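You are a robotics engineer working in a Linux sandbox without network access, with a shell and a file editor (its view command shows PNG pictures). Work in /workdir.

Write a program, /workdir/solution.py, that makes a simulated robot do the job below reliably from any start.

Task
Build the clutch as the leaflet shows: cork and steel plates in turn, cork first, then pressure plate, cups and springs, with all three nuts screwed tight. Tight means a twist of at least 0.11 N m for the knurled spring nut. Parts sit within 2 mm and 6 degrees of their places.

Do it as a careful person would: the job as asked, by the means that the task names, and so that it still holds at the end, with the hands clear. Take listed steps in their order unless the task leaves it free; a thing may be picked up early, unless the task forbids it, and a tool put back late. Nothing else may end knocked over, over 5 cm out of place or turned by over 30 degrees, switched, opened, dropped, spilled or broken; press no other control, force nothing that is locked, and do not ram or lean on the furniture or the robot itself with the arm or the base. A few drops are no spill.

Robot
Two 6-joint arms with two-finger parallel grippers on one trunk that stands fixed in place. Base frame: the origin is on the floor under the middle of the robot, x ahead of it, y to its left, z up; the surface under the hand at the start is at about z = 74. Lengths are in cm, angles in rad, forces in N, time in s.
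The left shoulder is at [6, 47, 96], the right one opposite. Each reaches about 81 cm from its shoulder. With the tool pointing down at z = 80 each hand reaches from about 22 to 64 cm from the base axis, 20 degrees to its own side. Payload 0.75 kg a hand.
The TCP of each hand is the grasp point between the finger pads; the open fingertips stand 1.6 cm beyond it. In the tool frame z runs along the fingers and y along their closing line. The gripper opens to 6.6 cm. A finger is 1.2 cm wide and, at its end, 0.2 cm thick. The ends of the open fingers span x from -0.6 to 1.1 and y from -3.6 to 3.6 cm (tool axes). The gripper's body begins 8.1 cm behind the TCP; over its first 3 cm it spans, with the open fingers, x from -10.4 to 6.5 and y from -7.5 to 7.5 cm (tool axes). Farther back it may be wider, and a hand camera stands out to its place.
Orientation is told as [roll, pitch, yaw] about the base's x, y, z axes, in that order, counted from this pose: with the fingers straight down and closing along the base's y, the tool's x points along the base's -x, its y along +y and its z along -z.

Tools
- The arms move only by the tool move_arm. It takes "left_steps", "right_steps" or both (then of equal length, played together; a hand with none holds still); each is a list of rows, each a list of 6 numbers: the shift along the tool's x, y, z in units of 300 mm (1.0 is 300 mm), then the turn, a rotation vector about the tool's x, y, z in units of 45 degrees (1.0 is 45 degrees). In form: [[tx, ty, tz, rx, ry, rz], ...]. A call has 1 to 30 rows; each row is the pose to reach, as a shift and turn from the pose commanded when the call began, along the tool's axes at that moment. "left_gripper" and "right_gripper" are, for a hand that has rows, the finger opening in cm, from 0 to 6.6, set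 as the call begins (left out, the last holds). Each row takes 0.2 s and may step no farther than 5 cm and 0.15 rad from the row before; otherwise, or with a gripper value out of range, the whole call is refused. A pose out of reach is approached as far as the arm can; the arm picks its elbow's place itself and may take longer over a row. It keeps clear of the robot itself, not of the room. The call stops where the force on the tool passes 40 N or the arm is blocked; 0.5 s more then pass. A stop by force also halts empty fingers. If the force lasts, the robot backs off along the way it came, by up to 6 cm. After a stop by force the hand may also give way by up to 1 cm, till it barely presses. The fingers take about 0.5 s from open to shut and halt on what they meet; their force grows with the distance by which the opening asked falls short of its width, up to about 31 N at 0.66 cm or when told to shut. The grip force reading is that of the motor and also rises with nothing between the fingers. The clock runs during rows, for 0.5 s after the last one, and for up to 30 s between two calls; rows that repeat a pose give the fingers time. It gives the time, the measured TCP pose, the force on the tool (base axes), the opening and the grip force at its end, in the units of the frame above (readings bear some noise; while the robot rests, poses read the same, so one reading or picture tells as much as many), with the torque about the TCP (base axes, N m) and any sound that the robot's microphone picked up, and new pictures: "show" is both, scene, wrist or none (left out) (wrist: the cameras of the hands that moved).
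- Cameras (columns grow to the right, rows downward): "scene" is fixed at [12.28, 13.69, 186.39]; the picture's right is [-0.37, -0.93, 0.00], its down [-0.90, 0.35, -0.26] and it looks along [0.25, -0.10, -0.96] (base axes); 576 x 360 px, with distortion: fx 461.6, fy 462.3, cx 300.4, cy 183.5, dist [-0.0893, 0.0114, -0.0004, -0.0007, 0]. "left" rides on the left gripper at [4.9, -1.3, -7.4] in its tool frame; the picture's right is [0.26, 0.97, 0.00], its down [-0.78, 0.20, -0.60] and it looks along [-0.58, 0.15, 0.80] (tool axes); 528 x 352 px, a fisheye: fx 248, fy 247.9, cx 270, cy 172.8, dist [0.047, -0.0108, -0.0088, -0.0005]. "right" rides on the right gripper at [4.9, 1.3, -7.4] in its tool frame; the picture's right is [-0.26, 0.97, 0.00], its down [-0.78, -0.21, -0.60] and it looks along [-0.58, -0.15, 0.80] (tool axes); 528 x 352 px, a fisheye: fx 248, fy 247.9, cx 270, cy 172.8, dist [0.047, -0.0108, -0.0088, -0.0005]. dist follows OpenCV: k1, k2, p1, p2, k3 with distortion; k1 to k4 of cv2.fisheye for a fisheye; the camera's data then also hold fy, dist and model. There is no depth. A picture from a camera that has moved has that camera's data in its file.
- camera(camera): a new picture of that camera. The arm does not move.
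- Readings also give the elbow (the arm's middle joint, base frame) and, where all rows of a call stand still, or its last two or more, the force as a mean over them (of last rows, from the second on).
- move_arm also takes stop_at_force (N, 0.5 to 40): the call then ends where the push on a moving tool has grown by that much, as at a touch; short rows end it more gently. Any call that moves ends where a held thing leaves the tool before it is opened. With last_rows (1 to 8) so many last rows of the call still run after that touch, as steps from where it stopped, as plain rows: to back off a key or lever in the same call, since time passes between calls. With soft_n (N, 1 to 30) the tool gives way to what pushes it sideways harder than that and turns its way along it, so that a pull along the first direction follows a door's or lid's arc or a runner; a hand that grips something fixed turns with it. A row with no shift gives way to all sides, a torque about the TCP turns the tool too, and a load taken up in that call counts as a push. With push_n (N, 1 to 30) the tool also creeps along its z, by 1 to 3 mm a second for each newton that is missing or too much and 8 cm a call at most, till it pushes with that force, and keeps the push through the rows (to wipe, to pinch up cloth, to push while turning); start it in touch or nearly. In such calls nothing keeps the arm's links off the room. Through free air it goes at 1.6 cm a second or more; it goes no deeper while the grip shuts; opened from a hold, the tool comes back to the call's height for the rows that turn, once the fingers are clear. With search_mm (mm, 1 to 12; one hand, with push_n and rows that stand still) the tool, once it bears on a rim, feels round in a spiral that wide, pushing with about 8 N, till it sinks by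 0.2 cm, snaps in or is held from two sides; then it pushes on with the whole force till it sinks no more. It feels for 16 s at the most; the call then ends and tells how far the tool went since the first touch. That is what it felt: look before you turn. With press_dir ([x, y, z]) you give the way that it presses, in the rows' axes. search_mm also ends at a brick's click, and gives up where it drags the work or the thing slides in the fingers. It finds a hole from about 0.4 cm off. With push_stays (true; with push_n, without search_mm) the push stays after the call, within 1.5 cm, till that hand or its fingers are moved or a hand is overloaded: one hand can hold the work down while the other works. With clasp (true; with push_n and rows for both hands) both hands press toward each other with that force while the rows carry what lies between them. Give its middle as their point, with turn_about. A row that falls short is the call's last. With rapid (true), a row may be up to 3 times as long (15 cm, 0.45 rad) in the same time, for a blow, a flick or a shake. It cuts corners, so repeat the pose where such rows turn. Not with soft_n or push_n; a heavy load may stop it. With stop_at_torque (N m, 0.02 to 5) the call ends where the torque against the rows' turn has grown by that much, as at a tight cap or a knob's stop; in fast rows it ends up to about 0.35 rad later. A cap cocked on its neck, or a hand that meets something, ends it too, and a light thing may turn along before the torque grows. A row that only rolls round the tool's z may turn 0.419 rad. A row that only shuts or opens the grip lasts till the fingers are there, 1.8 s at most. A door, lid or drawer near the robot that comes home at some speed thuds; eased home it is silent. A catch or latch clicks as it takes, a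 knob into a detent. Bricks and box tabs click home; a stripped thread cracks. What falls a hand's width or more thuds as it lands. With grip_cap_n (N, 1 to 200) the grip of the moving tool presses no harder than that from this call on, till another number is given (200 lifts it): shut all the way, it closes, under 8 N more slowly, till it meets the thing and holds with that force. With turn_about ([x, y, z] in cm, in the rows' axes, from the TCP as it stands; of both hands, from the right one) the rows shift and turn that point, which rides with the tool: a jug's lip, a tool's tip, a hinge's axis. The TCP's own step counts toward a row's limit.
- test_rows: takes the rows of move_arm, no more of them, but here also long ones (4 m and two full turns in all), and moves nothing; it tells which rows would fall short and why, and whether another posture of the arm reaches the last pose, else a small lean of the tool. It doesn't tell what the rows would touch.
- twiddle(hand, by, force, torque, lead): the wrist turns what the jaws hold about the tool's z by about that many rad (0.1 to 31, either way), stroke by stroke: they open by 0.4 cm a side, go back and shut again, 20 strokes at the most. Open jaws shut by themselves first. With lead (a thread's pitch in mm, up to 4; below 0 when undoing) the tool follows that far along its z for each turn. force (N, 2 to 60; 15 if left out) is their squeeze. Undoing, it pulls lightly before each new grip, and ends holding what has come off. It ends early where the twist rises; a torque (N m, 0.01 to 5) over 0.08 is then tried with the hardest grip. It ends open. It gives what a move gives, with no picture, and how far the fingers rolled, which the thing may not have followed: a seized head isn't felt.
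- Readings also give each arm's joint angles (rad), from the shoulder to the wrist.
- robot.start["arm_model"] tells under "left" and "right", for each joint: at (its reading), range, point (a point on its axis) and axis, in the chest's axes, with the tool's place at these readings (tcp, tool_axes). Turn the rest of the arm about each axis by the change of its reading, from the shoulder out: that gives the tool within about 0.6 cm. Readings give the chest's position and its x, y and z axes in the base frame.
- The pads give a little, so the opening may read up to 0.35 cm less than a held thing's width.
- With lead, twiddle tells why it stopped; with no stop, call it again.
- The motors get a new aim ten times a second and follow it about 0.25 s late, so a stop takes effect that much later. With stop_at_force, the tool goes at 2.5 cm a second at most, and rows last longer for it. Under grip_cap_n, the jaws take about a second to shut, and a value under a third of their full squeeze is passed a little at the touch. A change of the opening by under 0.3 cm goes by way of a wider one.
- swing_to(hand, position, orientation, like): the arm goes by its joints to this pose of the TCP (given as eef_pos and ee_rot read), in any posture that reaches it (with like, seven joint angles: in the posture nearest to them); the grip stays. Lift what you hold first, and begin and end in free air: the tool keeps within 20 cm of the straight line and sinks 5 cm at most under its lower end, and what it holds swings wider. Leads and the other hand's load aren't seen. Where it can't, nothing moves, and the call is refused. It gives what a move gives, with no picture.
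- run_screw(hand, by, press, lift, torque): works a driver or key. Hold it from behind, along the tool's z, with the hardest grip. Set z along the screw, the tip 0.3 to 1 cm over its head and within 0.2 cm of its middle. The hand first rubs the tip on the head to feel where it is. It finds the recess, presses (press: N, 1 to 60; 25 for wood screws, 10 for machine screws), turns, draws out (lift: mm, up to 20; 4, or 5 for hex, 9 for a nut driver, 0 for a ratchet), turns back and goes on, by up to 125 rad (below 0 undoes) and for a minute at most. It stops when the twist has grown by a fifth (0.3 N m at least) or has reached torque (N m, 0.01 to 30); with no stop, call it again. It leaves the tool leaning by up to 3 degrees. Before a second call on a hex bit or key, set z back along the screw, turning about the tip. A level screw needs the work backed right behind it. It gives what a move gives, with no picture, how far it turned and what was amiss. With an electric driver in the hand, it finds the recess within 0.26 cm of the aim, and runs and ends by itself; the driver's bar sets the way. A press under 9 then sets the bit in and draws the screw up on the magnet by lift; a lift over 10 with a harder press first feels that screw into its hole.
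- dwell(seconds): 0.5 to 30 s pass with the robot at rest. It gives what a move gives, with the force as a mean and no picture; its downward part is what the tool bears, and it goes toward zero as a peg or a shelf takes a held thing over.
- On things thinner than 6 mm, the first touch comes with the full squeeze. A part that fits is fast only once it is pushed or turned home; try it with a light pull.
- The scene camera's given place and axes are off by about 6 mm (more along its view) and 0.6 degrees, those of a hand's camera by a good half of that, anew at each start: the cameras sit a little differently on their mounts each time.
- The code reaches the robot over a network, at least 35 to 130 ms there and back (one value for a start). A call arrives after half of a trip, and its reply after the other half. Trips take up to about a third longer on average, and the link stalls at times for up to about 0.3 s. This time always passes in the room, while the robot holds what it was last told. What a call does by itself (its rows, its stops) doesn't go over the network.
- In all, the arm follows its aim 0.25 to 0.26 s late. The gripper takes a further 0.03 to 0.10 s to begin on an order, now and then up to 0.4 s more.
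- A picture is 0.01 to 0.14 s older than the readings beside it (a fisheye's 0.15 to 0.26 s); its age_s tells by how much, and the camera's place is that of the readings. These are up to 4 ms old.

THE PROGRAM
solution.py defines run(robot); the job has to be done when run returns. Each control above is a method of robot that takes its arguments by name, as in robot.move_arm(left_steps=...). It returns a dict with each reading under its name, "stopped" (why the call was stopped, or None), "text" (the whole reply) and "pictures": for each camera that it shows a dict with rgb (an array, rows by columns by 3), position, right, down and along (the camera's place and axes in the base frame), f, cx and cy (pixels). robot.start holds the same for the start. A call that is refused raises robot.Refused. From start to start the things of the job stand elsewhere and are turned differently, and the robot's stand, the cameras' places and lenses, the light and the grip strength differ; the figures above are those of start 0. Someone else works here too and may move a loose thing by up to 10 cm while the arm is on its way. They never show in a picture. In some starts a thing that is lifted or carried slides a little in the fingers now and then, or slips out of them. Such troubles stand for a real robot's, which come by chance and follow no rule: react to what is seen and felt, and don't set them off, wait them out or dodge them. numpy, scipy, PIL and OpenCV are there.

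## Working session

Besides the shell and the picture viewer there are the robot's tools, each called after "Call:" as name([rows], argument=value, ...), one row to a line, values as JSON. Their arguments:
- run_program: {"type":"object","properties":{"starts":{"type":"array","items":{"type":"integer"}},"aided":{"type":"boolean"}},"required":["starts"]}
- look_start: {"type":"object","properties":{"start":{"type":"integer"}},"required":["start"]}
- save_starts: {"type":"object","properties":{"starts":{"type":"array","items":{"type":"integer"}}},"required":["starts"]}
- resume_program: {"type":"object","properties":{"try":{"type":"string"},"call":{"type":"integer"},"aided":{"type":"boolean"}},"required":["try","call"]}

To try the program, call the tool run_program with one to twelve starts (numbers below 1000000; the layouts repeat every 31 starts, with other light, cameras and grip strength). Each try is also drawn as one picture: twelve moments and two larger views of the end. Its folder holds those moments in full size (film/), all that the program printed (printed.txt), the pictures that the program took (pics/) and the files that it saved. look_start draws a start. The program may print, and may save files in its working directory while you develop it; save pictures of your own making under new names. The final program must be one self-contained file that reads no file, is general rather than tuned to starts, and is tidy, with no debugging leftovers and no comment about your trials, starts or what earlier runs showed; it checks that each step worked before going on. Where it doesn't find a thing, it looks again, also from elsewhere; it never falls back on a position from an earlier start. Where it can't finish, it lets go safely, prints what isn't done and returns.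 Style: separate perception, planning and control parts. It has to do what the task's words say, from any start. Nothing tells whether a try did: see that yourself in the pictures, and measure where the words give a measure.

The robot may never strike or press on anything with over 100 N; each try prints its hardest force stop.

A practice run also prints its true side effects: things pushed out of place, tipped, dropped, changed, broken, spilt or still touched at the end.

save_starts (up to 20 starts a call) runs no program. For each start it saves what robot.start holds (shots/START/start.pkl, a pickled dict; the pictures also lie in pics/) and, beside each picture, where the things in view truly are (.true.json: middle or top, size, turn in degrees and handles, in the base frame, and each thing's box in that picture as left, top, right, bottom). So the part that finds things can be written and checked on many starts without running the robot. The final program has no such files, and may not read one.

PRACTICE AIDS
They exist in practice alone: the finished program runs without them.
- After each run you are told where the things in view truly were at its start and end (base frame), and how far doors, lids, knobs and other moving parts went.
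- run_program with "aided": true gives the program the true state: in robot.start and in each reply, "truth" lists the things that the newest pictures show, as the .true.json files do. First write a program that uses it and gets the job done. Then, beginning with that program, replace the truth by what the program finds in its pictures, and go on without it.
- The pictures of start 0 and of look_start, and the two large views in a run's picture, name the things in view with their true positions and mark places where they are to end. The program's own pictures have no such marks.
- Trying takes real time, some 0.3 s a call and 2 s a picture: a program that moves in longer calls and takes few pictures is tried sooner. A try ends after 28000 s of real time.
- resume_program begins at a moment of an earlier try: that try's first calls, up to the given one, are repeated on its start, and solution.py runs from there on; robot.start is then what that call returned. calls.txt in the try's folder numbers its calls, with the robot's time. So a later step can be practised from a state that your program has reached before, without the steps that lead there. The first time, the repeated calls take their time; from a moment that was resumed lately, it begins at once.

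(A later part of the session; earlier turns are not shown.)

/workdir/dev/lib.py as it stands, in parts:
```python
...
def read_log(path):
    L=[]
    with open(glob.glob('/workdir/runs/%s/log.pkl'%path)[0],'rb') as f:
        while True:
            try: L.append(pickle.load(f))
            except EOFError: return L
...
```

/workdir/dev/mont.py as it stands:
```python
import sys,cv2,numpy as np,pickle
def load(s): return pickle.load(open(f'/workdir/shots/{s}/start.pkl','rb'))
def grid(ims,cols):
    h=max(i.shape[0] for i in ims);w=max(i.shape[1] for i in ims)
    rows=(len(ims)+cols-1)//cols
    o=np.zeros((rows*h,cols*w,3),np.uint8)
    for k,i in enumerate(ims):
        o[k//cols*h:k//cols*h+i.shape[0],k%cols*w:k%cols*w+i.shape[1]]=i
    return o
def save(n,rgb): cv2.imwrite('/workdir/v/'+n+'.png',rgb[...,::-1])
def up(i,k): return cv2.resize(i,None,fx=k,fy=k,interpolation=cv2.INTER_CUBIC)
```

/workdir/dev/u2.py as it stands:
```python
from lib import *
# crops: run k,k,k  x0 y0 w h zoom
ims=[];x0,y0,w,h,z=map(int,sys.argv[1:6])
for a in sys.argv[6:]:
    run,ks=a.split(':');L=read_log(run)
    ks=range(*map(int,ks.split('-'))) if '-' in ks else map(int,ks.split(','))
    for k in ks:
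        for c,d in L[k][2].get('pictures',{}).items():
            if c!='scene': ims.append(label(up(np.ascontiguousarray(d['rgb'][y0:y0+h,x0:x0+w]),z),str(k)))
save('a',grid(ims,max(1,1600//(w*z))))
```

```bash
cd /workdir/dev; python3 u2.py 0 0 528 352 1 029_start111:110-122,131,137; sed -n 108,124p ../runs/029_start111/calls.txt | cut -c1-200
```

```text
108 307.3 s move_arm
109 309.2 s move_arm
110 312.9 s move_arm
111 314.8 s move_arm
112 317.9 s move_arm
113 323.2 s move_arm
114 331.1 s move_arm
115 337.9 s move_arm
116 343.1 s move_arm
117 350.2 s move_arm
118 355.4 s move_arm
119 360.5 s move_arm
120 368.4 s move_arm
121 378.7 s move_arm
122 380.6 s move_arm
123 382.1 s move_arm
124 383.1 s move_armTraceback (most recent call last):
  File "/workdir/dev/u2.py", line 6, in <module>
    ks=range(*map(int,ks.split('-'))) if '-' in ks else map(int,ks.split(','))
       ~~~~~^^^^^^^^^^^^^^^^^^^^^^^^^
ValueError: invalid literal for int() with base 10: '122,131,137'
```

View /workdir/v/a.png

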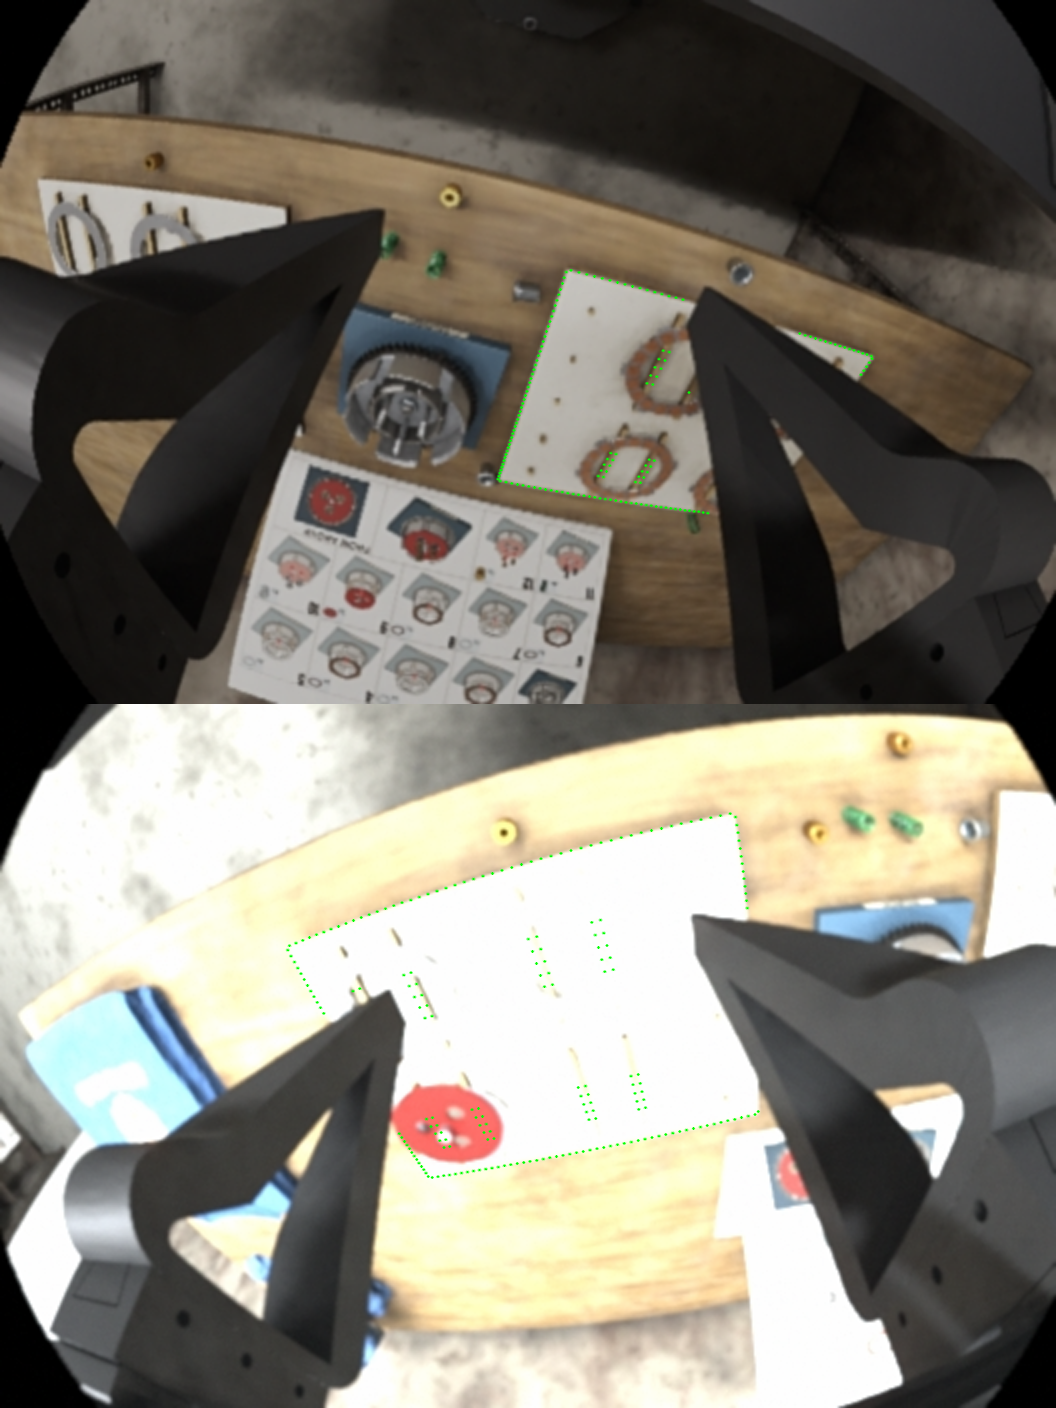

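```bash
cd /workdir/dev; python3 u2.py 0 0 528 352 1 029_start111:110-121 029_start111:131,137
```

```text
(no output)
```

View /workdir/v/a.png

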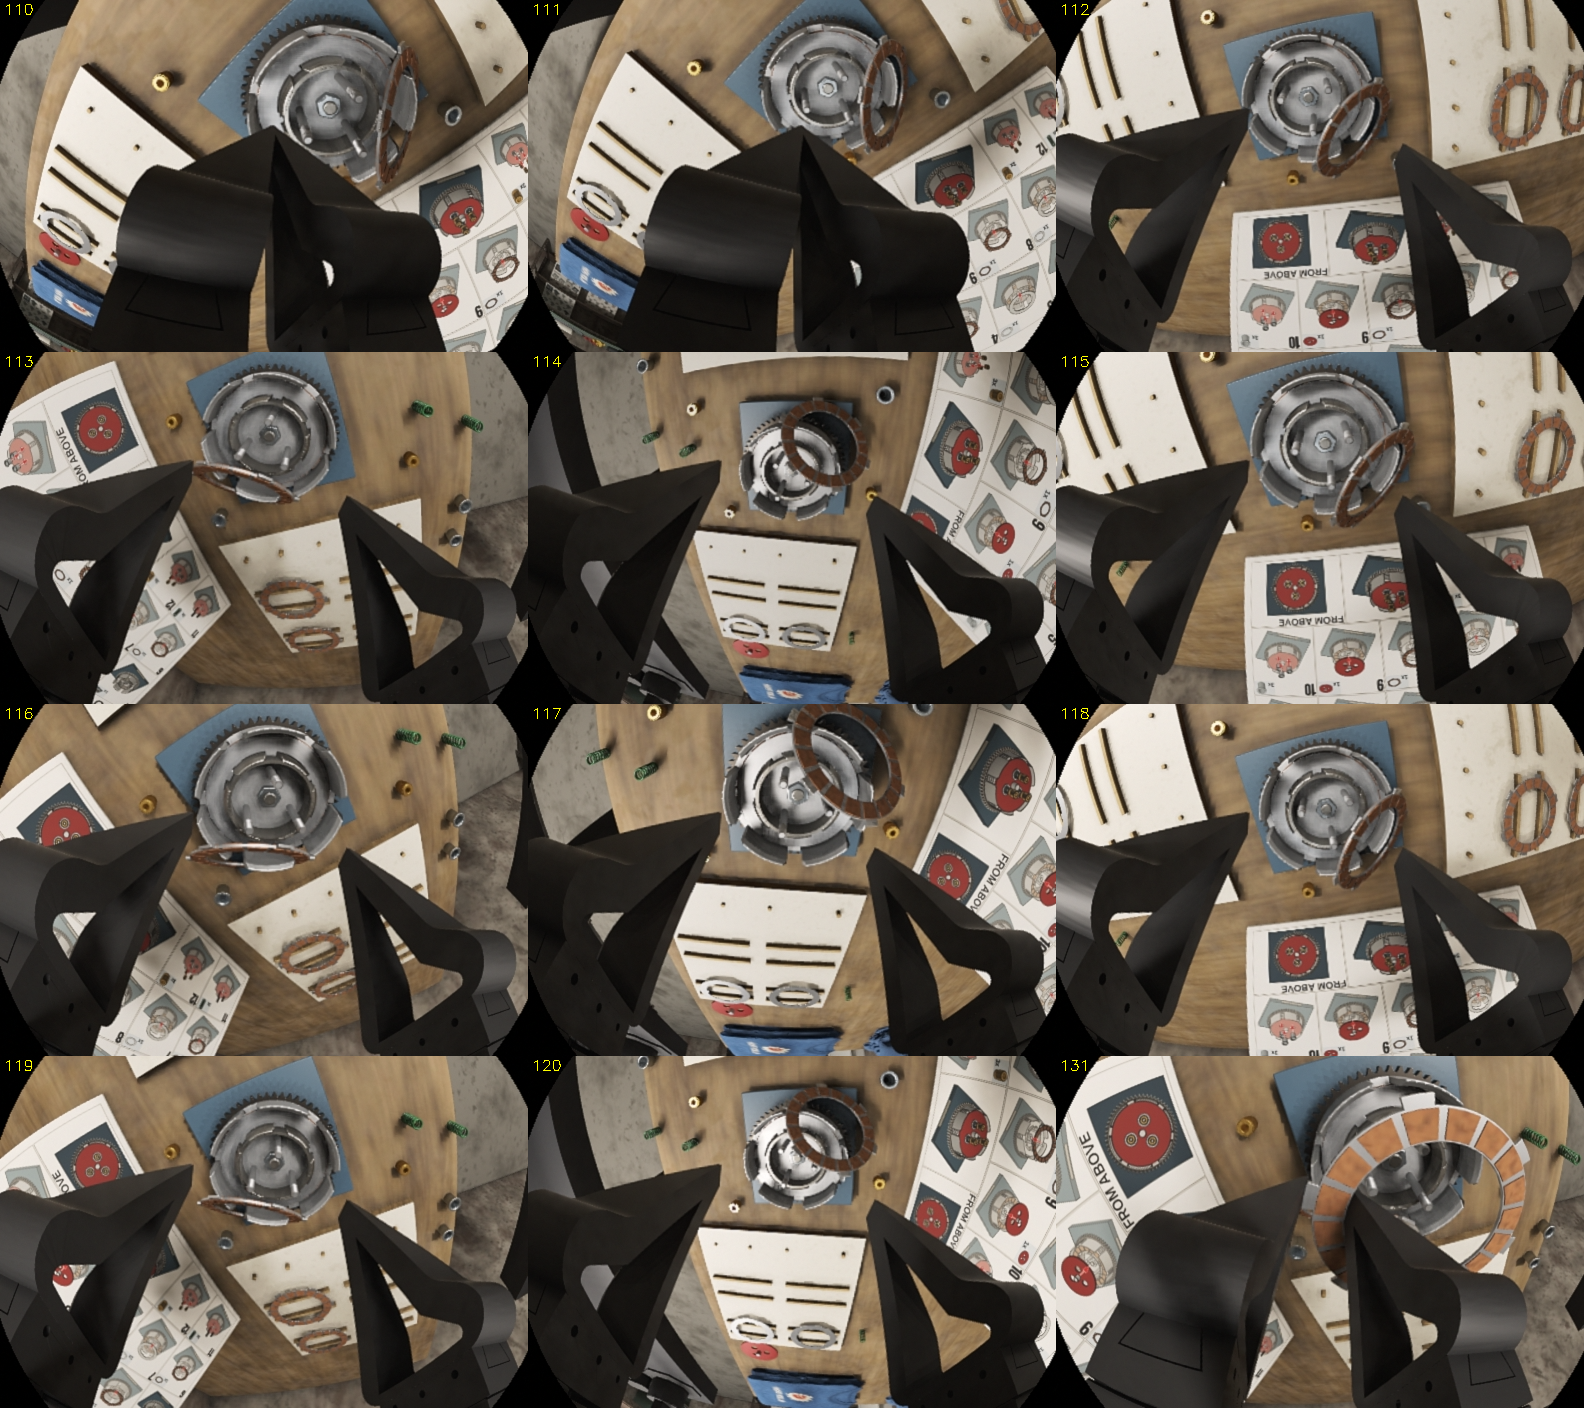

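```bash
cd /workdir; cat src/i_plan.py src/h_space.py
```

```text
# --------------------------------------------------------------------------
# Planning: which hand takes a part, how, and where to
# --------------------------------------------------------------------------

Hold = namedtuple("Hold", "tool pinch width lean")
Seat = namedtuple("Seat", "shape pose stud")
Move = namedtuple("Move", "cost hand hold grasp place")
Plan = namedtuple("Plan", "cost move last")
Drag = namedtuple("Drag", "hand tool shift")
NO_MOVE = Move(np.inf, None, None, None, None)
ROOM = 0.7
TIP = np.array([0.3, 0, Fingertips.end])
NUT_PINCH = np.array([0.24, 0, Fingertips.end - 0.45])


def hold_at(point, yaw, lean, depth, width, across=0.3):
    """A hold with a point of the part between the pads, so deep in from the fingertips."""
    rotation, pinch = pointing(yaw, lean, yaw), np.array([across, 0, Fingertips.end - depth])
    return Hold(pose(rotation, point - rotation @ pinch), pinch, width, lean)


def holds(shape):
    """The ways to hold a part, apart from those that its symmetry adds."""
    if isinstance(shape, PressurePlate):
        return [hold_at(0.95 * UP, yaw, lean, 0.45, 2 * shape.knob)
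                for yaw in np.arange(0, 120, 15) * DEG for lean in np.array([0, 15, 30, 42]) * DEG]
    if isinstance(shape, Plate):
        angle, outer = (0, shape.tab_end) if isinstance(shape, CorkPlate) else (np.pi / 6, shape.outer)
        point = (outer + shape.inner) / 2 * heading(angle) - shape.thick / 2 * UP
        return [hold_at(point, angle + side * np.pi / 2, lean, shape.thick / 2 + 0.2, outer - shape.inner)
                for side in (-1, 1) for lean in np.array([0, 8, 15, 22, 30, -15]) * DEG]
    return [hold_at((shape.top - shape.grip) * UP, 0, lean, 0.3 + 0.1 * (lean == 0), 2 * shape.rim,
                    0.24 if isinstance(shape, Nut) and not lean else 0.3)
            for lean in np.unique(np.outer((-1, 1), (0, 12, 22, 30, 36, 42, 48, 54, 58, 62, 66, 75, 90))) * DEG]


def odd_holds(shape):
    """The ways to hold a lying part only for laying it anew: by its ends, or from beyond its bottom."""
    hold = hold_at(np.zeros(3), 0, 0.0, 0.2, shape.length)
    by_ends = [hold._replace(tool=pose(rot_z(spin * DEG) @ rot_x(side * np.pi / 2)) @ hold.tool)
               for side in (-1, 1) for spin in (0, 4, 8, 12)]
    return by_ends + [hold_at((shape.top - shape.grip) * UP, 0, side * lean * DEG, 0.3, 2 * shape.rim)._replace(lean=np.pi / 2)
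                      for side in (-1, 1) for lean in range(105, 151, 9)]


def all_holds(shape):
    return holds(shape) + odd_holds(shape)


def turns(shape):
    """The turns that leave a part as it is."""
    count = shape.symmetry or 24
    spins = [pose(rot_z(2 * np.pi * k / count)) for k in range(count)]
    flipped = [pose(rot_x(np.pi)) @ spin for spin in spins]
    return spins + flipped if shape.reversible else spins


def seats(basket):
    """Where the parts belong in the basket's frame, in the order of the leaflet."""
    places, level = [], basket.floor
    for shape in [CorkPlate(), SteelPlate()] * 3 + [CorkPlate(), PressurePlate()]:
        level += shape.thick
        yaw = {CorkPlate: 0, SteelPlate: np.pi / 6, PressurePlate: basket.first_stud}[type(shape)]
        places.append(Seat(shape, flat_pose(0, 0, level, yaw), None))
    cup_bottom = level + Cup.flange - Cup.length
    for shape, bottom in ((Cup(), cup_bottom), (Spring(), cup_bottom + Cup.floor), (Nut(), basket.stud_top)):
        places += [Seat(shape, flat_pose(*stud, bottom - shape.bottom), k) for k, stud in enumerate(basket.studs())]
    return places


def crowding(gaps, wanted):
    """The cost of fingers that come nearer to things than wanted."""
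    if gaps.min() < -0.35:
        return np.inf
    return 3 * max(wanted - gaps.min(), 0) + 6 * max(-gaps.min(), 0) + np.maximum(wanted - gaps, 0).sum() / 10


class Planner:
    """Chooses hands, holds and resting places."""

    HOVER, REGRASP, MOST_DRAG, MOST_LEVER = 4.5, 2.0, 4.1, 34.0
    NUT_HEIGHT, MOST_SKEW, FIRST_TURN = 8.8, 17 * DEG, 0.8

    def __init__(self, scene, space):
        self.scene, self.space = scene, space
        self.attempt, self.shunned = None, []

    def shun_attempt(self):
        """Makes the tool pose of the last attempt dear, so that the next is made in another way."""
        self.shunned += [] if self.attempt is None else [self.attempt]
        self.attempt = None

    def reach_cost(self, hand, tool):
        if tool[2, 2] > -0.38:
            return np.inf
        failures = sum(apart(tool, other) < 1.5 and np.trace(tool[:3, :3].T @ other[:3, :3]) > 2.75
                       for other in self.shunned)
        return failures + max(self.space.strain(hand, tool), self.space.strain(hand, raised(tool, self.HOVER)))

    def body_cost(self, tool, ignore=()):
        """The cost of a gripper's body that comes near things."""
        gap = self.space.clearance(apply(tool, HAND_BODY), ignore)
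        return 5 * max(0.7 - gap, 0) if gap > 0.15 else np.inf

    def cheapest(self, hand, tools, room_cost):
        """The best of some tool poses: first by reach, then by the room for the hand."""
        best = (np.inf, None)
        for cost, k in sorted((self.reach_cost(hand, tool), k) for k, tool in enumerate(tools)):
            if cost >= best[0]:
                break
            best = min(best, (cost + room_cost(tools[k]), k), key=first)
        return best

    def on_table(self, hand, hold, part, place):
        """The cost of holding a part at a place on the table, and the part's best turn there."""
        fingers, give = finger_points(hold.width + ROOM), 0.2 * isinstance(part.shape, Plate)

        def room_cost(tool):
            cost = self.body_cost(tool, [part]) + 8 * tool[2, 1] ** 2
            if np.isfinite(cost):
                cost += crowding(self.space.finger_gaps(apply(raised(tool, give), fingers), part), 0.4)
            return cost

        places = [place @ turn for turn in turns(part.shape)]
        cost, k = self.cheapest(hand, [turned @ hold.tool for turned in places], room_cost)
        return cost, None if k is None else places[k]

    def release(self, seat, hold):
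        """The pose in the basket in which a part is let go: as low as the opened fingertips stay clear.

        A steel plate dips on its far side, which so goes round the hub before the fingers open.
        """
        basket, shape = self.scene.basket.shape, seat.shape
        tips = apply(hold.tool, Fingertips(hold.width + shape.let_go).ends())

        def lifted(place):
            return raised(place, max(max(basket.hub_top, basket.level) + 0.15 - apply(place, tips)[:, 2].min(), shape.drop))

        place = lifted(seat.pose)
        if isinstance(shape, SteelPlate):
            outward = unit(tips.mean(axis=0) * (1, 1, 0))
            dip = place[2, 3] + shape.bottom - max(basket.hub_top - 0.48, basket.level)
            place = lifted(seat.pose @ pose(turn(dip / (2 * shape.inner) * np.cross(outward, UP)), -0.08 * outward))
        return place

    def in_basket(self, hand, hold, seat):
        """The cost of bringing a part to its seat, and the seat in the part's best turn there."""
        basket, fingers = self.scene.basket, finger_points(hold.width + seat.shape.let_go)

        def room_cost(tool):
            gaps = basket.shape.close_distance(apply(inverse(basket.pose) @ tool, fingers), seat.stud)
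            cost = self.body_cost(tool) + crowding(gaps, 0.25)
            if isinstance(seat.shape, Nut):
                cost += self.space.strain(hand, raised(swivelled(tool, hold.pinch, self.FIRST_TURN), 1))
            return cost

        over = inverse(seat.pose) @ self.release(seat, hold)
        places = [seat.pose @ turn for turn in turns(seat.shape) if turn[2, 2] > 0]
        cost, k = self.cheapest(hand, [basket.pose @ place @ over @ hold.tool for place in places], room_cost)
        cost += abs(hold.lean) * (2 if isinstance(seat.shape, Plate) else 1)
        return cost, None if k is None else seat._replace(pose=places[k])

    def hold_cost(self, hand, hold):
        """Rings are best seen on the side away from the camera; a level hand is the most exact."""
        return 0.3 * (inverse(hold.tool)[1, 3] * SIDES[hand] < -1) + 0.3 * abs(hold.lean)

    def grasps(self, part, place, ways=holds):
        """For each hand and hold, the cheapest way to hold a part that lies at a place."""
        options = {}
        for hand, (k, hold) in itertools.product(SIDES, enumerate(ways(part.shape))):
            cost, turned = self.on_table(hand, hold, part, place)
            if np.isfinite(cost):
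                options[hand, k] = Move(cost + self.hold_cost(hand, hold), hand, hold, turned, None)
        return options

    def direct(self, grasps, seat_costs):
        return min((move._replace(cost=move.cost + seat_costs[key]) for key, move in grasps.items()),
                   key=first, default=NO_MOVE)

    def seat_costs(self, seat):
        return {(hand, k): self.in_basket(hand, hold, seat)[0]
                for hand in SIDES for k, hold in enumerate(holds(seat.shape))}

    def carry(self, grasps, part, place):
        """The cheapest way to set a part down at a place."""
        best = NO_MOVE
        for move in sorted(grasps.values(), key=first):
            if move.cost < best.cost:
                cost, turned = self.on_table(move.hand, move.hold, part, place)
                best = min(best, move._replace(cost=move.cost + cost, place=turned), key=first)
        return best

    def is_free(self, part, place, footprint):
        return self.space.clearance(apply(place, footprint), [part]) > 0.25

    def level_feet(self, spacing, footing, overhang=0):
        """Points on the table and the trays round which a circle lies level, but for some twelfths of it in a row."""
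        spots = itertools.product(np.arange(Scene.WORKPLACE[0][0] + 4.5, 13, spacing), np.arange(-42, 43, spacing), [0])
        points = apply(self.scene.middle(), list(spots))
        levels = self.scene.support(points[:, None] + arc(footing, 0, 12)[0])
        points[:, 2] = levels.max(axis=1)
        low = levels < points[:, 2:]
        return points[~np.all([np.roll(low, k, axis=1) for k in range(overhang + 1)], axis=0).any(axis=1)]

    def stations(self, part):
        """Free places at which a part can rest upright, each with a cost; a plate is best raised off its ground."""
        shape = part.shape
        if isinstance(shape, Sleeve):
            places = [(0, flat_pose(*foot - shape.bottom * UP)) for foot in self.level_feet(3, 1.5)]
            radii = (0.1, 0.8, 1.6, 2.4)
        else:
            places = [(0, tray.pose @ flat_pose(*spot, Tray.rail_top + shape.thick))
                      for tray in self.scene.trays.values() for spot in tray.shape.rests()]
            places += [(1, tray.pose @ flat_pose(*spot, shape.thick))
                       for tray in self.scene.trays.values() for spot in tray.shape.sidings()]
            places += [(1, flat_pose(*foot + shape.thick * UP)) for foot in self.level_feet(1.5, 4.3, 4)]
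            radii = np.arange(shape.size, shape.inner - 1, -0.5)
        footprint = np.concatenate([arc(radius, shape.bottom + 0.3, 6 + int(14 * radius))[0] for radius in radii])
        others = [other for other in self.scene.parts if other is not part and isinstance(other.shape, Plate)]
        return [(cost, place) for cost, place in places if self.is_free(part, place, footprint)
                and all(apart(place, other.pose) > other.shape.size + shape.size for other in others)]

    def spread(self, stations, rank, count):
        """The best ranked stations that lie some way from each other."""
        chosen = []
        for cost, place in sorted(stations, key=lambda station: station[0] + rank(station[1][:3, 3])):
            if len(chosen) < count and all(apart(place, other) > 4 or abs(place[2, 3] - other[2, 3]) > 0.5 for _, other in chosen):
                chosen.append((cost, place))
        return chosen

    def handy(self, stations, hands, count):
        """The stations that lie best for all of some hands."""
        shoulders = [self.space.calibration.linkage[hand].shoulder for hand in hands]
        return self.spread(stations, lambda point: 0.15 * max(
            abs(np.hypot(*(point - shoulder)[:2]) - 45) for shoulder in shoulders), count)

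    def by_station(self, part, grasps, seat_costs, stations, best):
        """The best plan that sets a part down at one of some stations, if it betters the best so far."""
        yaws = np.arange(0, 1, 0.25) * 2 * np.pi / part.shape.symmetry if part.shape.symmetry else [0]
        for (extra, station), yaw in itertools.product(stations, yaws):
            place = station @ pose(rot_z(yaw))
            move = self.carry(grasps, part, place)
            if move.cost + extra + self.REGRASP < best.cost:
                cost = move.cost + extra + self.REGRASP + self.direct(self.grasps(part, place), seat_costs).cost
                best = min(best, Plan(cost, move, False), key=first)
        return best

    def to_seat(self, part, seat):
        """The best plan for bringing a part to its seat: its cost, its first move, and whether that is the last."""
        grasps, seat_costs = self.grasps(part, part.pose), self.seat_costs(seat)
        move = self.direct(grasps, seat_costs)
        best = Plan(move.cost, move, True)
        if best.cost < min(seat_costs.values()) + self.REGRASP + 0.5:
            return best
        fitting = {hand for (hand, _), cost in seat_costs.items() if np.isfinite(cost)}
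        stations = self.stations(part)
        for hands in {frozenset([hand, other]) for hand in fitting for other, _ in grasps}:
            best = self.by_station(part, grasps, seat_costs, self.handy(stations, hands, 5), best)
        if best.cost > 9 and isinstance(part.shape, Sleeve):
            best = min(best, self.lay_down(part, grasps), key=first)
        if best.cost > 12 and is_lying(part.pose):
            best = min(best, self.lay_down(part, self.grasps(part, part.pose, odd_holds)), key=first)
        if best.cost > 30 and is_lying(part.pose):
            askew = [pose(rot_z(skew * DEG) @ part.pose[:3, :3], part.pose[:3, 3]) for skew in (-20, 20)]
            best = min([best] + [self.lay_down(part, self.grasps(part, place, all_holds)) for place in askew], key=first)
        return best

    def lay_down(self, part, grasps):
        """A plan that first lays a small part where it is easy to stand up: with its top toward the shoulder."""
        best = NO_MOVE
        for hand in {hand for hand, _ in grasps}:
            for _, place in self.handy(self.stations(part), [hand], 4):
                foot = place[:3, 3] + part.shape.bottom * UP
                lying = flat_pose(*foot, self.space.bearing(hand, foot) + np.pi) @ part.shape.rests()[2]
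                if apart(lying, part.pose) > 2 or lying[:3, 2] @ part.pose[:3, 2] < 0.8:
                    best = min(best, self.carry(grasps, part, lying), key=first)
        return Plan(best.cost + 3 * self.REGRASP, best, False)

    def aside(self, part):
        """The cheapest move of a part to a free place, away from where one hand leaves things for the other."""
        grasps, shoulders = self.grasps(part, part.pose), [pose(None, arm.shoulder) for arm in self.space.calibration.linkage.values()]
        stations = [(0.3 * max(86 - max(apart(place, shoulder) for shoulder in shoulders), 0), place)
                    for _, place in self.stations(part) if apart(place, part.pose) > part.shape.size + 4.8]
        moves = [(extra, self.carry(grasps, part, place)) for hand in {hand for hand, _ in grasps}
                 for extra, place in self.handy(stations, [hand], 5)]
        return min((move._replace(cost=move.cost + extra) for extra, move in moves), key=first, default=NO_MOVE)

    def in_the_way(self, part, seat):
        """Another part that can be moved aside, and without which a part gets to its seat; None if there is none."""
        parts, middle = self.scene.parts, self.scene.middle() @ flat_pose(-8, -12, 0)
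        others = [other for other in parts if other is not part and not self.scene.lying_on(other)]
        for other in sorted(others, key=lambda other: min(apart(other.pose, part.pose), apart(other.pose, middle)))[:4]:
            parts.remove(other)
            cost = self.to_seat(part, seat).cost
            parts.append(other)
            if np.isfinite(cost) and np.isfinite(self.aside(other).cost):
                return other
        return None

    def making_room(self, part):
        """The short drag of the basket after which a part is easiest to take, or None if none helps."""
        basket, options = self.scene.basket, []
        place, home = basket.pose, shifted(basket.pose, -self.scene.basket_dragged)
        rim = rectangle((-Basket.base_x, -Basket.base_y), (Basket.base_x, Basket.base_y), 1.0, 20)[0]
        needed = min(0.5, self.space.clearance(apply(place, rim), [basket]) - 0.1)
        for distance, k in itertools.product((0.65 * self.MOST_DRAG, self.MOST_DRAG), range(24)):
            goal = shifted(home, distance * heading(k * np.pi / 12))
            shift = goal[:3, 3] - place[:3, 3]
            levers = {hand: abs(np.cross(place[:3, 3] - arm.shoulder, unit(shift))[2])
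                      for hand, arm in self.space.calibration.linkage.items()}
            if apart(goal, place) > 1 and min(levers.values()) < self.MOST_LEVER and all(
                    self.space.clearance(apply(blend(place, goal, share), rim), [basket]) > needed for share in (0.5, 1)):
                basket.pose = blend(place, goal, 0.9)
                costs = [move.cost for move in self.grasps(part, part.pose).values()]
                basket.pose = place
                options += [(min(costs) - 0.05 * len(costs) + 0.02 * lever, hand, shift)
                            for hand, lever in levers.items() if costs and lever < self.MOST_LEVER]
        for _, hand, shift in sorted(options, key=first):
            tool = self.stud_grip(hand, shift)
            if tool is not None:
                return Drag(hand, tool, shift)
        return None

    def stud_grip(self, hand, shift):
        """The pose in which to drag the basket by the free stud that lies best in line with a shift."""
        basket, fingers, best = self.scene.basket, finger_points(1.6), (np.inf, None)
        turned = [pointing(yaw, lean, yaw) for yaw in np.arange(0, 360, 15) * DEG
                  for lean in np.array([0, 12, 24, 36, -12, -24, -36]) * DEG]
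        for stud, centre in enumerate(basket.shape.studs()):
            top = max([6.4] + [part.pose[2, 3] + part.shape.top for part in basket.shape.mounted
                               if np.hypot(*(part.pose[:2, 3] - centre)) < 1])
            point = apply(basket.pose, (*centre, top + 0.3))

            def room_cost(tool):
                gaps = basket.shape.close_distance(apply(inverse(basket.pose) @ tool, fingers), stud)
                return crowding(gaps, 0.3) + 2 * (1 + tool[2, 2]) + self.reach_cost(hand, shifted(tool, shift))

            tools = [pose(rotation, point - rotation @ TIP) for rotation in turned]
            cost, k = self.cheapest(hand, tools, room_cost)
            if k is not None and top < Basket.stud_top:
                offside = abs(np.cross(point - basket.pose[:3, 3], unit(shift))[2])
                best = min(best, (cost + offside + point[2], tools[k]), key=first)
        return best[1]

    def resting_place(self, hand, hold, part):
        """The pose in which to set down a part that a hand holds, or None if there is no place."""
        best = (np.inf, None)
        for extra, place in self.handy(self.stations(part), [hand], 8):
            cost, turned = self.on_table(hand, hold, part, place)
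            best = min(best, (cost + extra, turned), key=first)
        return best[1]

    def touch(self, point):
        """The hand and the pose with which to set shut fingertips on a point in the basket's frame."""
        basket, fingers, options = self.scene.basket, finger_points(0), []

        def room_cost(tool):
            return (crowding(basket.shape.close_distance(apply(inverse(basket.pose) @ tool, fingers)), 0.2)
                    + 2 * (1 + tool[2, 2]))

        for hand in SIDES:
            tip = apply(basket.pose, point)
            turned = [pointing(yaw, lean, self.space.bearing(hand, tip))
                      for yaw in np.arange(0, 360, 15) * DEG for lean in np.array([0, 12, 24, 36]) * DEG]
            tools = [pose(rotation, tip - rotation @ TIP) for rotation in turned]
            cost, k = self.cheapest(hand, tools, room_cost)
            options += [] if k is None else [(cost, hand, tools[k])]
        if not options:
            raise Impasse("a part that hangs in the basket is out of reach")
        return min(options, key=first)[1:]

    def nut_grip(self, hand, seat, sweep=0.0):
        """The most upright pose round a nut on its stud that can swivel by `sweep` either way; it is so swivelled."""
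        point = apply(self.scene.basket.pose, (*seat.pose[:2, 3], self.NUT_HEIGHT))
        bearing = self.space.bearing(hand, point)
        for lean in np.arange(0, 46, 1.5) * DEG:
            rotation = pointing(bearing, lean, bearing)
            tool = pose(rotation, point - rotation @ NUT_PINCH)
            if all(self.space.calibration.joints(hand, raised(swivelled(tool, NUT_PINCH, angle), rise))[2] > 0.36
                   for angle in (-sweep, sweep) for rise in (0, 1)):
                break
        return swivelled(tool, NUT_PINCH, sweep)

    def nut_hand(self, seat):
        return min(SIDES, key=lambda hand: self.nut_grip(hand, seat)[2, 2]
                   + 1e-4 * np.linalg.norm(self.scene.basket.pose[:3, 3] - self.space.calibration.linkage[hand].shoulder))

    def nut_stroke(self, hand, seat):
        """How far the wrist can roll either way with a nut: the pads must stay about upright, and the hand clear."""
        middle = self.nut_grip(hand, seat)
        for angle in np.arange(0.5, 2.61, 0.1):
            tools = [rolled(middle, NUT_PINCH, side * (angle + 0.1)) for side in (-1, 1)]
            if any(abs(tool[2, 1]) > np.sin(self.MOST_SKEW) or self.space.clearance(apply(tool, HAND_BODY)) < 0.7
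                   for tool in tools):
                break
        return angle


# --------------------------------------------------------------------------
# Planning: where a hand can be, and how it gets there
# --------------------------------------------------------------------------

def lattice(low, high, spacing):
    """Points on the faces of a box."""
    axes = [np.linspace(a, b, 2 + int((b - a) / spacing)) for a, b in zip(low, high)]
    points = np.array(list(itertools.product(*axes)))
    return points[box_distance(points, low, high) > -1e-6]


HAND_BODY = np.concatenate([
    lattice((-2.9, -7.5, -11), (2.9, 7.5, -8), 3), lattice((-2.9, -3.4, -7.5), (2.9, 3.4, -5.2), 3),
    lattice((3.8, -2.9, -9), (6.6, 2.9, -6.2), 2.5),
    lattice((-10.5, -2.3, -15), (-5.5, 2.3, -10), 3), lattice((-3.5, -3.5, -23), (3.5, 3.5, -12), 5)])


def finger_points(gap):
    """Points on both fingers, in the tool's frame."""
    shape, points = Fingertips(gap), []
    for side, rise in itertools.product((-1, 1), (0, 0.3, 0.7, 1.1, 1.5, 2, 2.6, 3.3, 4, 5, 6.5)):
        corners = shape.corners(side, rise)
        points += list(np.linspace(corners[::2], corners[1::2], 5))
    return np.concatenate(points)


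def pointing(yaw, lean=0.0, toward=0.0):
    """A tool's rotation: its camera looks along yaw, and its fingers lean off the vertical toward a heading."""
    return rot_z(toward) @ rot_y(-lean) @ rot_z(yaw - toward) @ DOWNWARD


class Space:
    """Knows which poses the arms reach and how far these keep from the things on the table."""

    LOW = np.array([-2.0, -1.2, 0.2, -1.9, 0.17, -2.8])
    HIGH = np.array([2.0, 1.412, 2.75, 1.9, 2.12, 2.8])
    STAND_CORNERS = np.array([(18.3, 79.5), (13.0, 84.5)])

    def __init__(self, scene):
        self.scene, self.calibration = scene, scene.calibration

    def bearing(self, hand, point):
        offset = point - self.calibration.linkage[hand].shoulder
        return np.arctan2(offset[1], offset[0])

    def strain(self, hand, tool):
        """How awkward a pose is for an arm; infinite where it is out of reach."""
        joints = self.calibration.joints(hand, tool)
        room = np.minimum(joints - self.LOW, self.HIGH - joints)
        if room.min() < 0:
            return np.inf
        stretch = np.interp(joints[2], (0.2, 0.3, 0.45), (2.5, 0.9, 0))
        return np.sum(np.maximum(0.3 - room, 0)) + stretch + 0.08 * joints[3] ** 2 + 0.03 * joints[5] ** 2

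    def gaps(self, points, ignore=(), enough=3.0):
        """The distance from each point to the robot's stand, the table and the things on it, as far as it matters."""
        stand = (points[:, None, ::2] - self.STAND_CORNERS).max(axis=2).min(axis=1)
        gaps = np.minimum(np.minimum(points[:, 2] - TABLE, stand), enough)
        for thing in self.scene.things():
            if thing not in ignore:
                near = np.linalg.norm(points - thing.pose[:3, 3], axis=1) < thing.shape.size + enough
                if near.any():
                    gaps[near] = np.minimum(gaps[near], thing.shape.distance(apply(inverse(thing.pose), points[near])))
        return gaps

    def finger_gaps(self, points, part):
        """The room for the points of fingers that take a part, which may lie in the basket."""
        basket = self.scene.basket
        if not self.scene.is_on_basket(part):
            return self.gaps(points, [part], 1.0)
        return np.minimum(self.gaps(points, [part, basket], 1.0), basket.shape.close_distance(apply(inverse(basket.pose), points)))

    def clearance(self, points, ignore=()):
        return self.gaps(points, ignore).min()

    def view(self, hand, target, distance, spin=0.0, slant=0.0):
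        """The cost and the pose of a free hand that sees a target, at about this turn of the wrist and slant."""
        bearing, points = self.bearing(hand, target), np.r_[HAND_BODY, finger_points(6.6)]
        eye, sight = self.calibration.lens(hand)[:3, 3], unit(np.array([-0.33, 0.09 * SIDES[hand], 1.0]))
        options = []
        for lean, twist, back in itertools.product(np.arange(-14, 56, 7) * DEG, np.arange(-4, 5) * 0.65, (0, 4, 8)):
            rotation = pointing(bearing + spin + twist, lean, bearing)
            tool = pose(rotation, target - rotation @ (eye + (distance + back) * sight))
            amiss = abs(np.arccos(-(rotation @ sight)[2]) - slant) + 0.3 * min(abs(twist), 1) + 0.05 * back
            options.append((self.strain(hand, tool) + amiss, tool))
        best = (np.inf, None)
        for cost, tool in sorted(options, key=first):
            if cost < best[0] and self.clearance(apply(tool, points)) > 2:
                line_of_sight = target + np.arange(3, 11)[:, None] * unit(apply(tool, eye) - target)
                cost += 0.4 * max(1.5 - self.clearance(line_of_sight), 0) + self.behind_tray(target, apply(tool, eye))
                best = min(best, (cost, tool), key=first)
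        return best

    def behind_tray(self, target, eye):
        """The share of a small part on the table that a tray's edge would hide from an eye."""
        sight = (eye - target) / (eye[2] - TABLE)
        points = target + sight + np.array([[-0.6], [-0.2], [0.2], [0.6]]) * unit(sight * (1, 1, 0))
        return np.mean(self.scene.support(points) > self.scene.support(target))

    def route(self, hand, start, goal, points):
        """Joint readings that lead from one posture to another, high enough for points that ride with the tool."""
        ends = [self.calibration.tool(hand, joints) for joints in (start, goal)]
        needed = min([2.0] + [self.clearance(apply(tool, points)) - 0.3 for tool in ends])
        best = (-np.inf, None)
        for level in (0, 84, 88, 92, 97, 103):
            corners = [self.calibration.joints(hand, raised(tool, level - tool[2, 3]), 0.35)
                       for tool in ends if level > tool[2, 3]]
            corners = [np.clip(joints, self.LOW, self.HIGH) for joints in corners] + [goal]
            least = min(self.clearance(apply(self.calibration.tool(hand, joints), points))
                        for a, b in zip([start] + corners, corners)
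                        for joints in np.linspace(a, b, 3 + int(np.abs(b - a) @ [20, 20, 12, 8, 8, 4])))
            if least >= needed:
                return corners
            best = max(best, (least, corners), key=first)
        return best[1]
```

```bash
cd /workdir; grep -v "edge\|colour" runs/029_start215/notes.txt | tail -32 | cut -c1-220; cd dev; python3 - <<'E'
from lib import *
L=read_log('029_start111')
for t in L[112][2]['truth']:
    if 'plate' in t['name']: print(t)
E
```

```text
[310] LAID spring cup hang 0.06 [-0.02  2.12  5.58] yaw -0.0 lean 0.5 want [0.   2.11 5.53] yaw 0.0 lean 0.0 ('TRUE', [56.9, 4.4, 79.6], -41.0, 0) ('TRUE', [54.9, 4.0, 78.3], -79.0, 0)
[310] SEAT spring cup sim 766 real 1433
[310] MOVE spring cup 0.50 left 22 True [65.1  41.16 75.09] yaw 0.0 lean 0.2
[311] sight spring cup [65.08 41.18 75.04] yaw 0.0 lean 0.3 0.57 64 [-0.02  0.01 -0.05] ('TRUE', [65.1, 40.9, 75.0], 151.0, 0)
[311]    there spring cup 0.57 0.47 0.96
[312] sight spring cup [64.99 41.17 75.08] yaw 0.0 lean 0.5 0.64 72 [-0.08 -0.    0.04] ('TRUE', [65.1, 40.9, 75.0], 151.0, 0)
[312]    there spring cup 0.64 0.58 0.95
[318] gap 1.97 of 2.09 [0.04 0.03 0.11 0.  ]
[319] held [-0.2   0.01  0.03 -0.04 -0.05  0.02] 0.57 67 gap 1.97 [65.02 41.18 79.49] yaw 0.1 lean 0.4 ('TRUE', [65.0, 40.9, 79.4], 151.0, 0)
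[320] held [ 0.02  0.   -0.01  0.06 -0.16 -0.02] 0.58 67 gap 1.97 [53.05  5.84 86.96] yaw -34.9 lean 0.7 ('TRUE', [53.0, 5.6, 86.9], 116.0, 0)
[320]   basket 0.56 253 [55.03  4.15 73.96] yaw -79.3 lean 0.2 ('TRUE', [54.9, 4.0, 78.3], -79.0, 0)
[320]   in basket [-2.07 -1.66 12.99] yaw 44.3 lean 0.9
[322] held [-0.   -0.   -0.   -0.03 -0.18  0.01] 0.62 67 gap 1.97 [53.79  5.54 84.6 ] yaw -34.6 lean 0.7 ('TRUE', [53.7, 5.2, 84.5], 117.0, 0)
[322]   basket 0.57 227 [55.01  4.28 73.98] yaw -79.4 lean 0.6 ('TRUE', [54.9, 4.0, 78.3], -79.0, 0)
[322]   in basket [-1.54 -1.04 10.6 ] yaw 44.7 lean 1.2
[325] lined [-0.09  0.06 -0.31 -0.  ]
[327] lowered [-0.01  0.    0.19  0.  ]
[328] held [ 0.    0.   -0.01  0.05  0.32 -0.02] 0.53 67 gap 1.97 [53.65  5.85 82.07] yaw -34.6 lean 1.2 ('TRUE', [53.5, 5.6, 82.0], 116.0, 3)
[328]   basket 0.50 212 [54.98  4.2  74.1 ] yaw -79.1 lean 0.7 ('TRUE', [54.9, 4.0, 78.3], -79.0, 0)
[328]   in basket [-1.94 -1.07  7.95] yaw 44.6 lean 1.0
[329] lined [ 0.08 -0.04  0.32 -0.  ]
[331] lowered [-0.01 -0.02  0.06 -0.  ]
[332] opened 2.53 from 1.97
[333]   basket 0.55 267 [55.    4.15 74.07] yaw -79.3 lean 0.5 ('TRUE', [54.9, 4.0, 78.3], -79.0, 0)
[333]   seat fits [0.43 0.42 0.06 0.08 0.11 0.11 0.07 0.08 0.11 0.12 0.07]
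[333]   seat fit [-1.86 -1.11  5.53] yaw 0.0 lean 1.1 0.63 52
[333] LAID spring cup hang 0.02 [-1.86 -1.11  5.53] yaw 0.0 lean 1.1 want [-1.83 -1.05  5.53] yaw 0.0 lean 0.0 ('TRUE', [53.5, 5.5, 79.6], 117.0, 0) ('TRUE', [54.9, 4.0, 78.3], -79.0, 0)
[333] SEAT spring cup sim 802 real 1498
[333] MOVE spring cup inf None None True [68.74 23.99 74.87] yaw 88.0 lean 82.3
[333] MAKE ROOM None
[333] IMPASSE the spring cup cannot be taken from where it lies
[334] END sim 825 real 1533 cpu 247 rss 322
{'name': 'cork plate', 'centre': [51.4, 24.0, 78.3], 'size': [11.1, 10.2, 0.4], 'yaw': -150.0, 'tilt': 0, 'foot_top_z': [78.1, 78.4]}
{'name': 'steel plate', 'centre': [51.5, 24.0, 78.5], 'size': [9.9, 9.9, 0.2], 'yaw': 90.0, 'tilt': 0, 'foot_top_z': [78.4, 78.6]}
{'name': 'cork plate', 'centre': [57.1, 49.7, 76.5], 'size': [11.1, 10.2, 0.4], 'yaw': -67.0, 'tilt': 0, 'foot_top_z': [76.3, 76.6]}
{'name': 'steel plate', 'centre': [39.4, -14.8, 76.4], 'size': [9.9, 9.9, 0.2], 'yaw': -88.0, 'tilt': 0, 'foot_top_z': [76.3, 76.5]}
{'name': 'cork plate', 'centre': [55.5, 27.7, 79.4], 'size': [11.1, 10.2, 0.4], 'yaw': -154.0, 'tilt': 48, 'foot_top_z': [74.1, 84.8]}
{'name': 'steel plate', 'centre': [53.0, -15.4, 76.4], 'size': [9.9, 9.9, 0.2], 'yaw': -113.0, 'tilt': 0, 'foot_top_z': [76.3, 76.5]}
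{'name': 'cork plate', 'centre': [56.6, 63.5, 76.5], 'size': [11.1, 10.2, 0.4], 'yaw': -73.0, 'tilt': 0, 'foot_top_z': [76.3, 76.6]}
{'name': 'pressure plate', 'centre': [38.6, -27.9, 74.8], 'size': [10.2, 10.2, 1.6], 'yaw': 27.0, 'tilt': 0, 'foot_top_z': [74.0, 75.6]}
```

```bash
cd /workdir; grep -n "cup" runs/029_start215/notes.txt | grep "identify\|suspect" | cut -c1-200; cat dev/rp.py; cd dev; (time python3 rp.py 029_start215 333) 2>&1 | tail -5
```

```text
15:[26] suspect spring cup 0.22 [65.42 41.42 75.4 ] yaw 0.0 lean 0.0
16:[28] identify spring cup [65.1  41.16 75.09] yaw 0.0 lean 0.2 0.58 68 ('TRUE', [65.1, 40.9, 75.0], 151.0, 0)
18:[28] suspect spring cup 0.20 [30.92 -8.33 75.4 ] yaw 0.0 lean 0.0
19:[29] identify spring cup [31.23 -8.45 75.03] yaw 0.0 lean 0.0 0.68 64 ('TRUE', [31.1, -8.7, 75.0], -103.0, 0)
21:[29] suspect spring cup 0.16 [ 66.92 -11.58  75.4 ] yaw 0.0 lean 0.0
22:[31] identify spring cup [ 67.38 -11.61  74.93] yaw 99.5 lean 82.2 0.50 66 ('TRUE', [31.1, -8.7, 75.0], -103.0, 0)
24:[31] suspect spring cup 0.16 [ 30.67 -50.58  75.4 ] yaw 0.0 lean 0.0
25:[32] identify spring cup [ 29.93 -51.04  74.95] yaw 24.8 lean 82.2 0.18 64 ('TRUE', [31.1, -8.7, 75.0], -103.0, 0)
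27:[32] suspect spring cup 0.15 [ 51.17 -37.58  75.4 ] yaw 0.0 lean 0.0
28:[33] identify spring cup [ 50.82 -37.51  76.33] yaw 0.0 lean 0.1 0.20 66 ('TRUE', [31.1, -8.7, 75.0], -103.0, 0)
30:[33] suspect spring cup 0.15 [67.67 25.92 75.4 ] yaw 0.0 lean 0.0
31:[35] identify spring cup [68.74 23.99 74.87] yaw 88.0 lean 82.3 0.35 86 ('TRUE', [65.1, 40.9, 75.0], 151.0, 0)
33:[37] identify spring cup [67.7  25.21 74.92] yaw 2.9 lean 82.2 0.26 90 ('TRUE', [65.1, 40.9, 75.0], 151.0, 0)
35:[37] identify spring cup [68.05 25.25 74.92] yaw -0.4 lean 81.9 0.33 66 ('TRUE', [65.1, 40.9, 75.0], 151.0, 0)
"""replay a run's own solution.py against its log; pickles the Job at the given call numbers: rp.py RUN n1 n2 ..."""
import sys,os,pickle,types
run=sys.argv[1];marks=sorted(map(int,sys.argv[2:]));D='/workdir/runs/'+run
os.makedirs('/tmp/rp/'+run,exist_ok=True);os.chdir('/tmp/rp/'+run)
f=open(D+'/log.pkl','rb')
class Refused(Exception): pass
class Done(BaseException): pass
m=types.ModuleType('sol');sys.modules['sol']=m;exec(compile(open(D+'/solution.py').read(),'sol','exec'),m.__dict__)
if os.path.exists(D+'/modes.txt'): m.MODES={m.START:open(D+'/modes.txt').read()}
m.LIMIT=1e9
jobs=[];init=m.Job.__init__
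def I(s,r): init(s,r);jobs.append(s)
m.Job.__init__=I
class P(pickle.Pickler):
    def persistent_id(s,o): return 'robot' if isinstance(o,(m.Logged,R)) else None
class R:
    Refused=Refused
    def __init__(s): s.start=pickle.load(f)[2];s.n=0
    def __getattr__(s,name):
        if name.startswith('_'): raise AttributeError(name)
        def call(**kw):
            if s.n in marks:
                P(open('job_%d.pkl'%s.n,'wb')).dump(jobs[0]);print('saved',s.n)
                if s.n==marks[-1]: raise Done
            s.n+=1;n,k,r=pickle.load(f)
            assert n==name and k.keys()==kw.keys(),(s.n,'diverged')
            if isinstance(r,str): raise Refused(r)
            return r
        return call
try: m.run(R())
except Done: pass
saved 333

real	3m48.680s
user	3m46.912s
sys	0m0.905s
```

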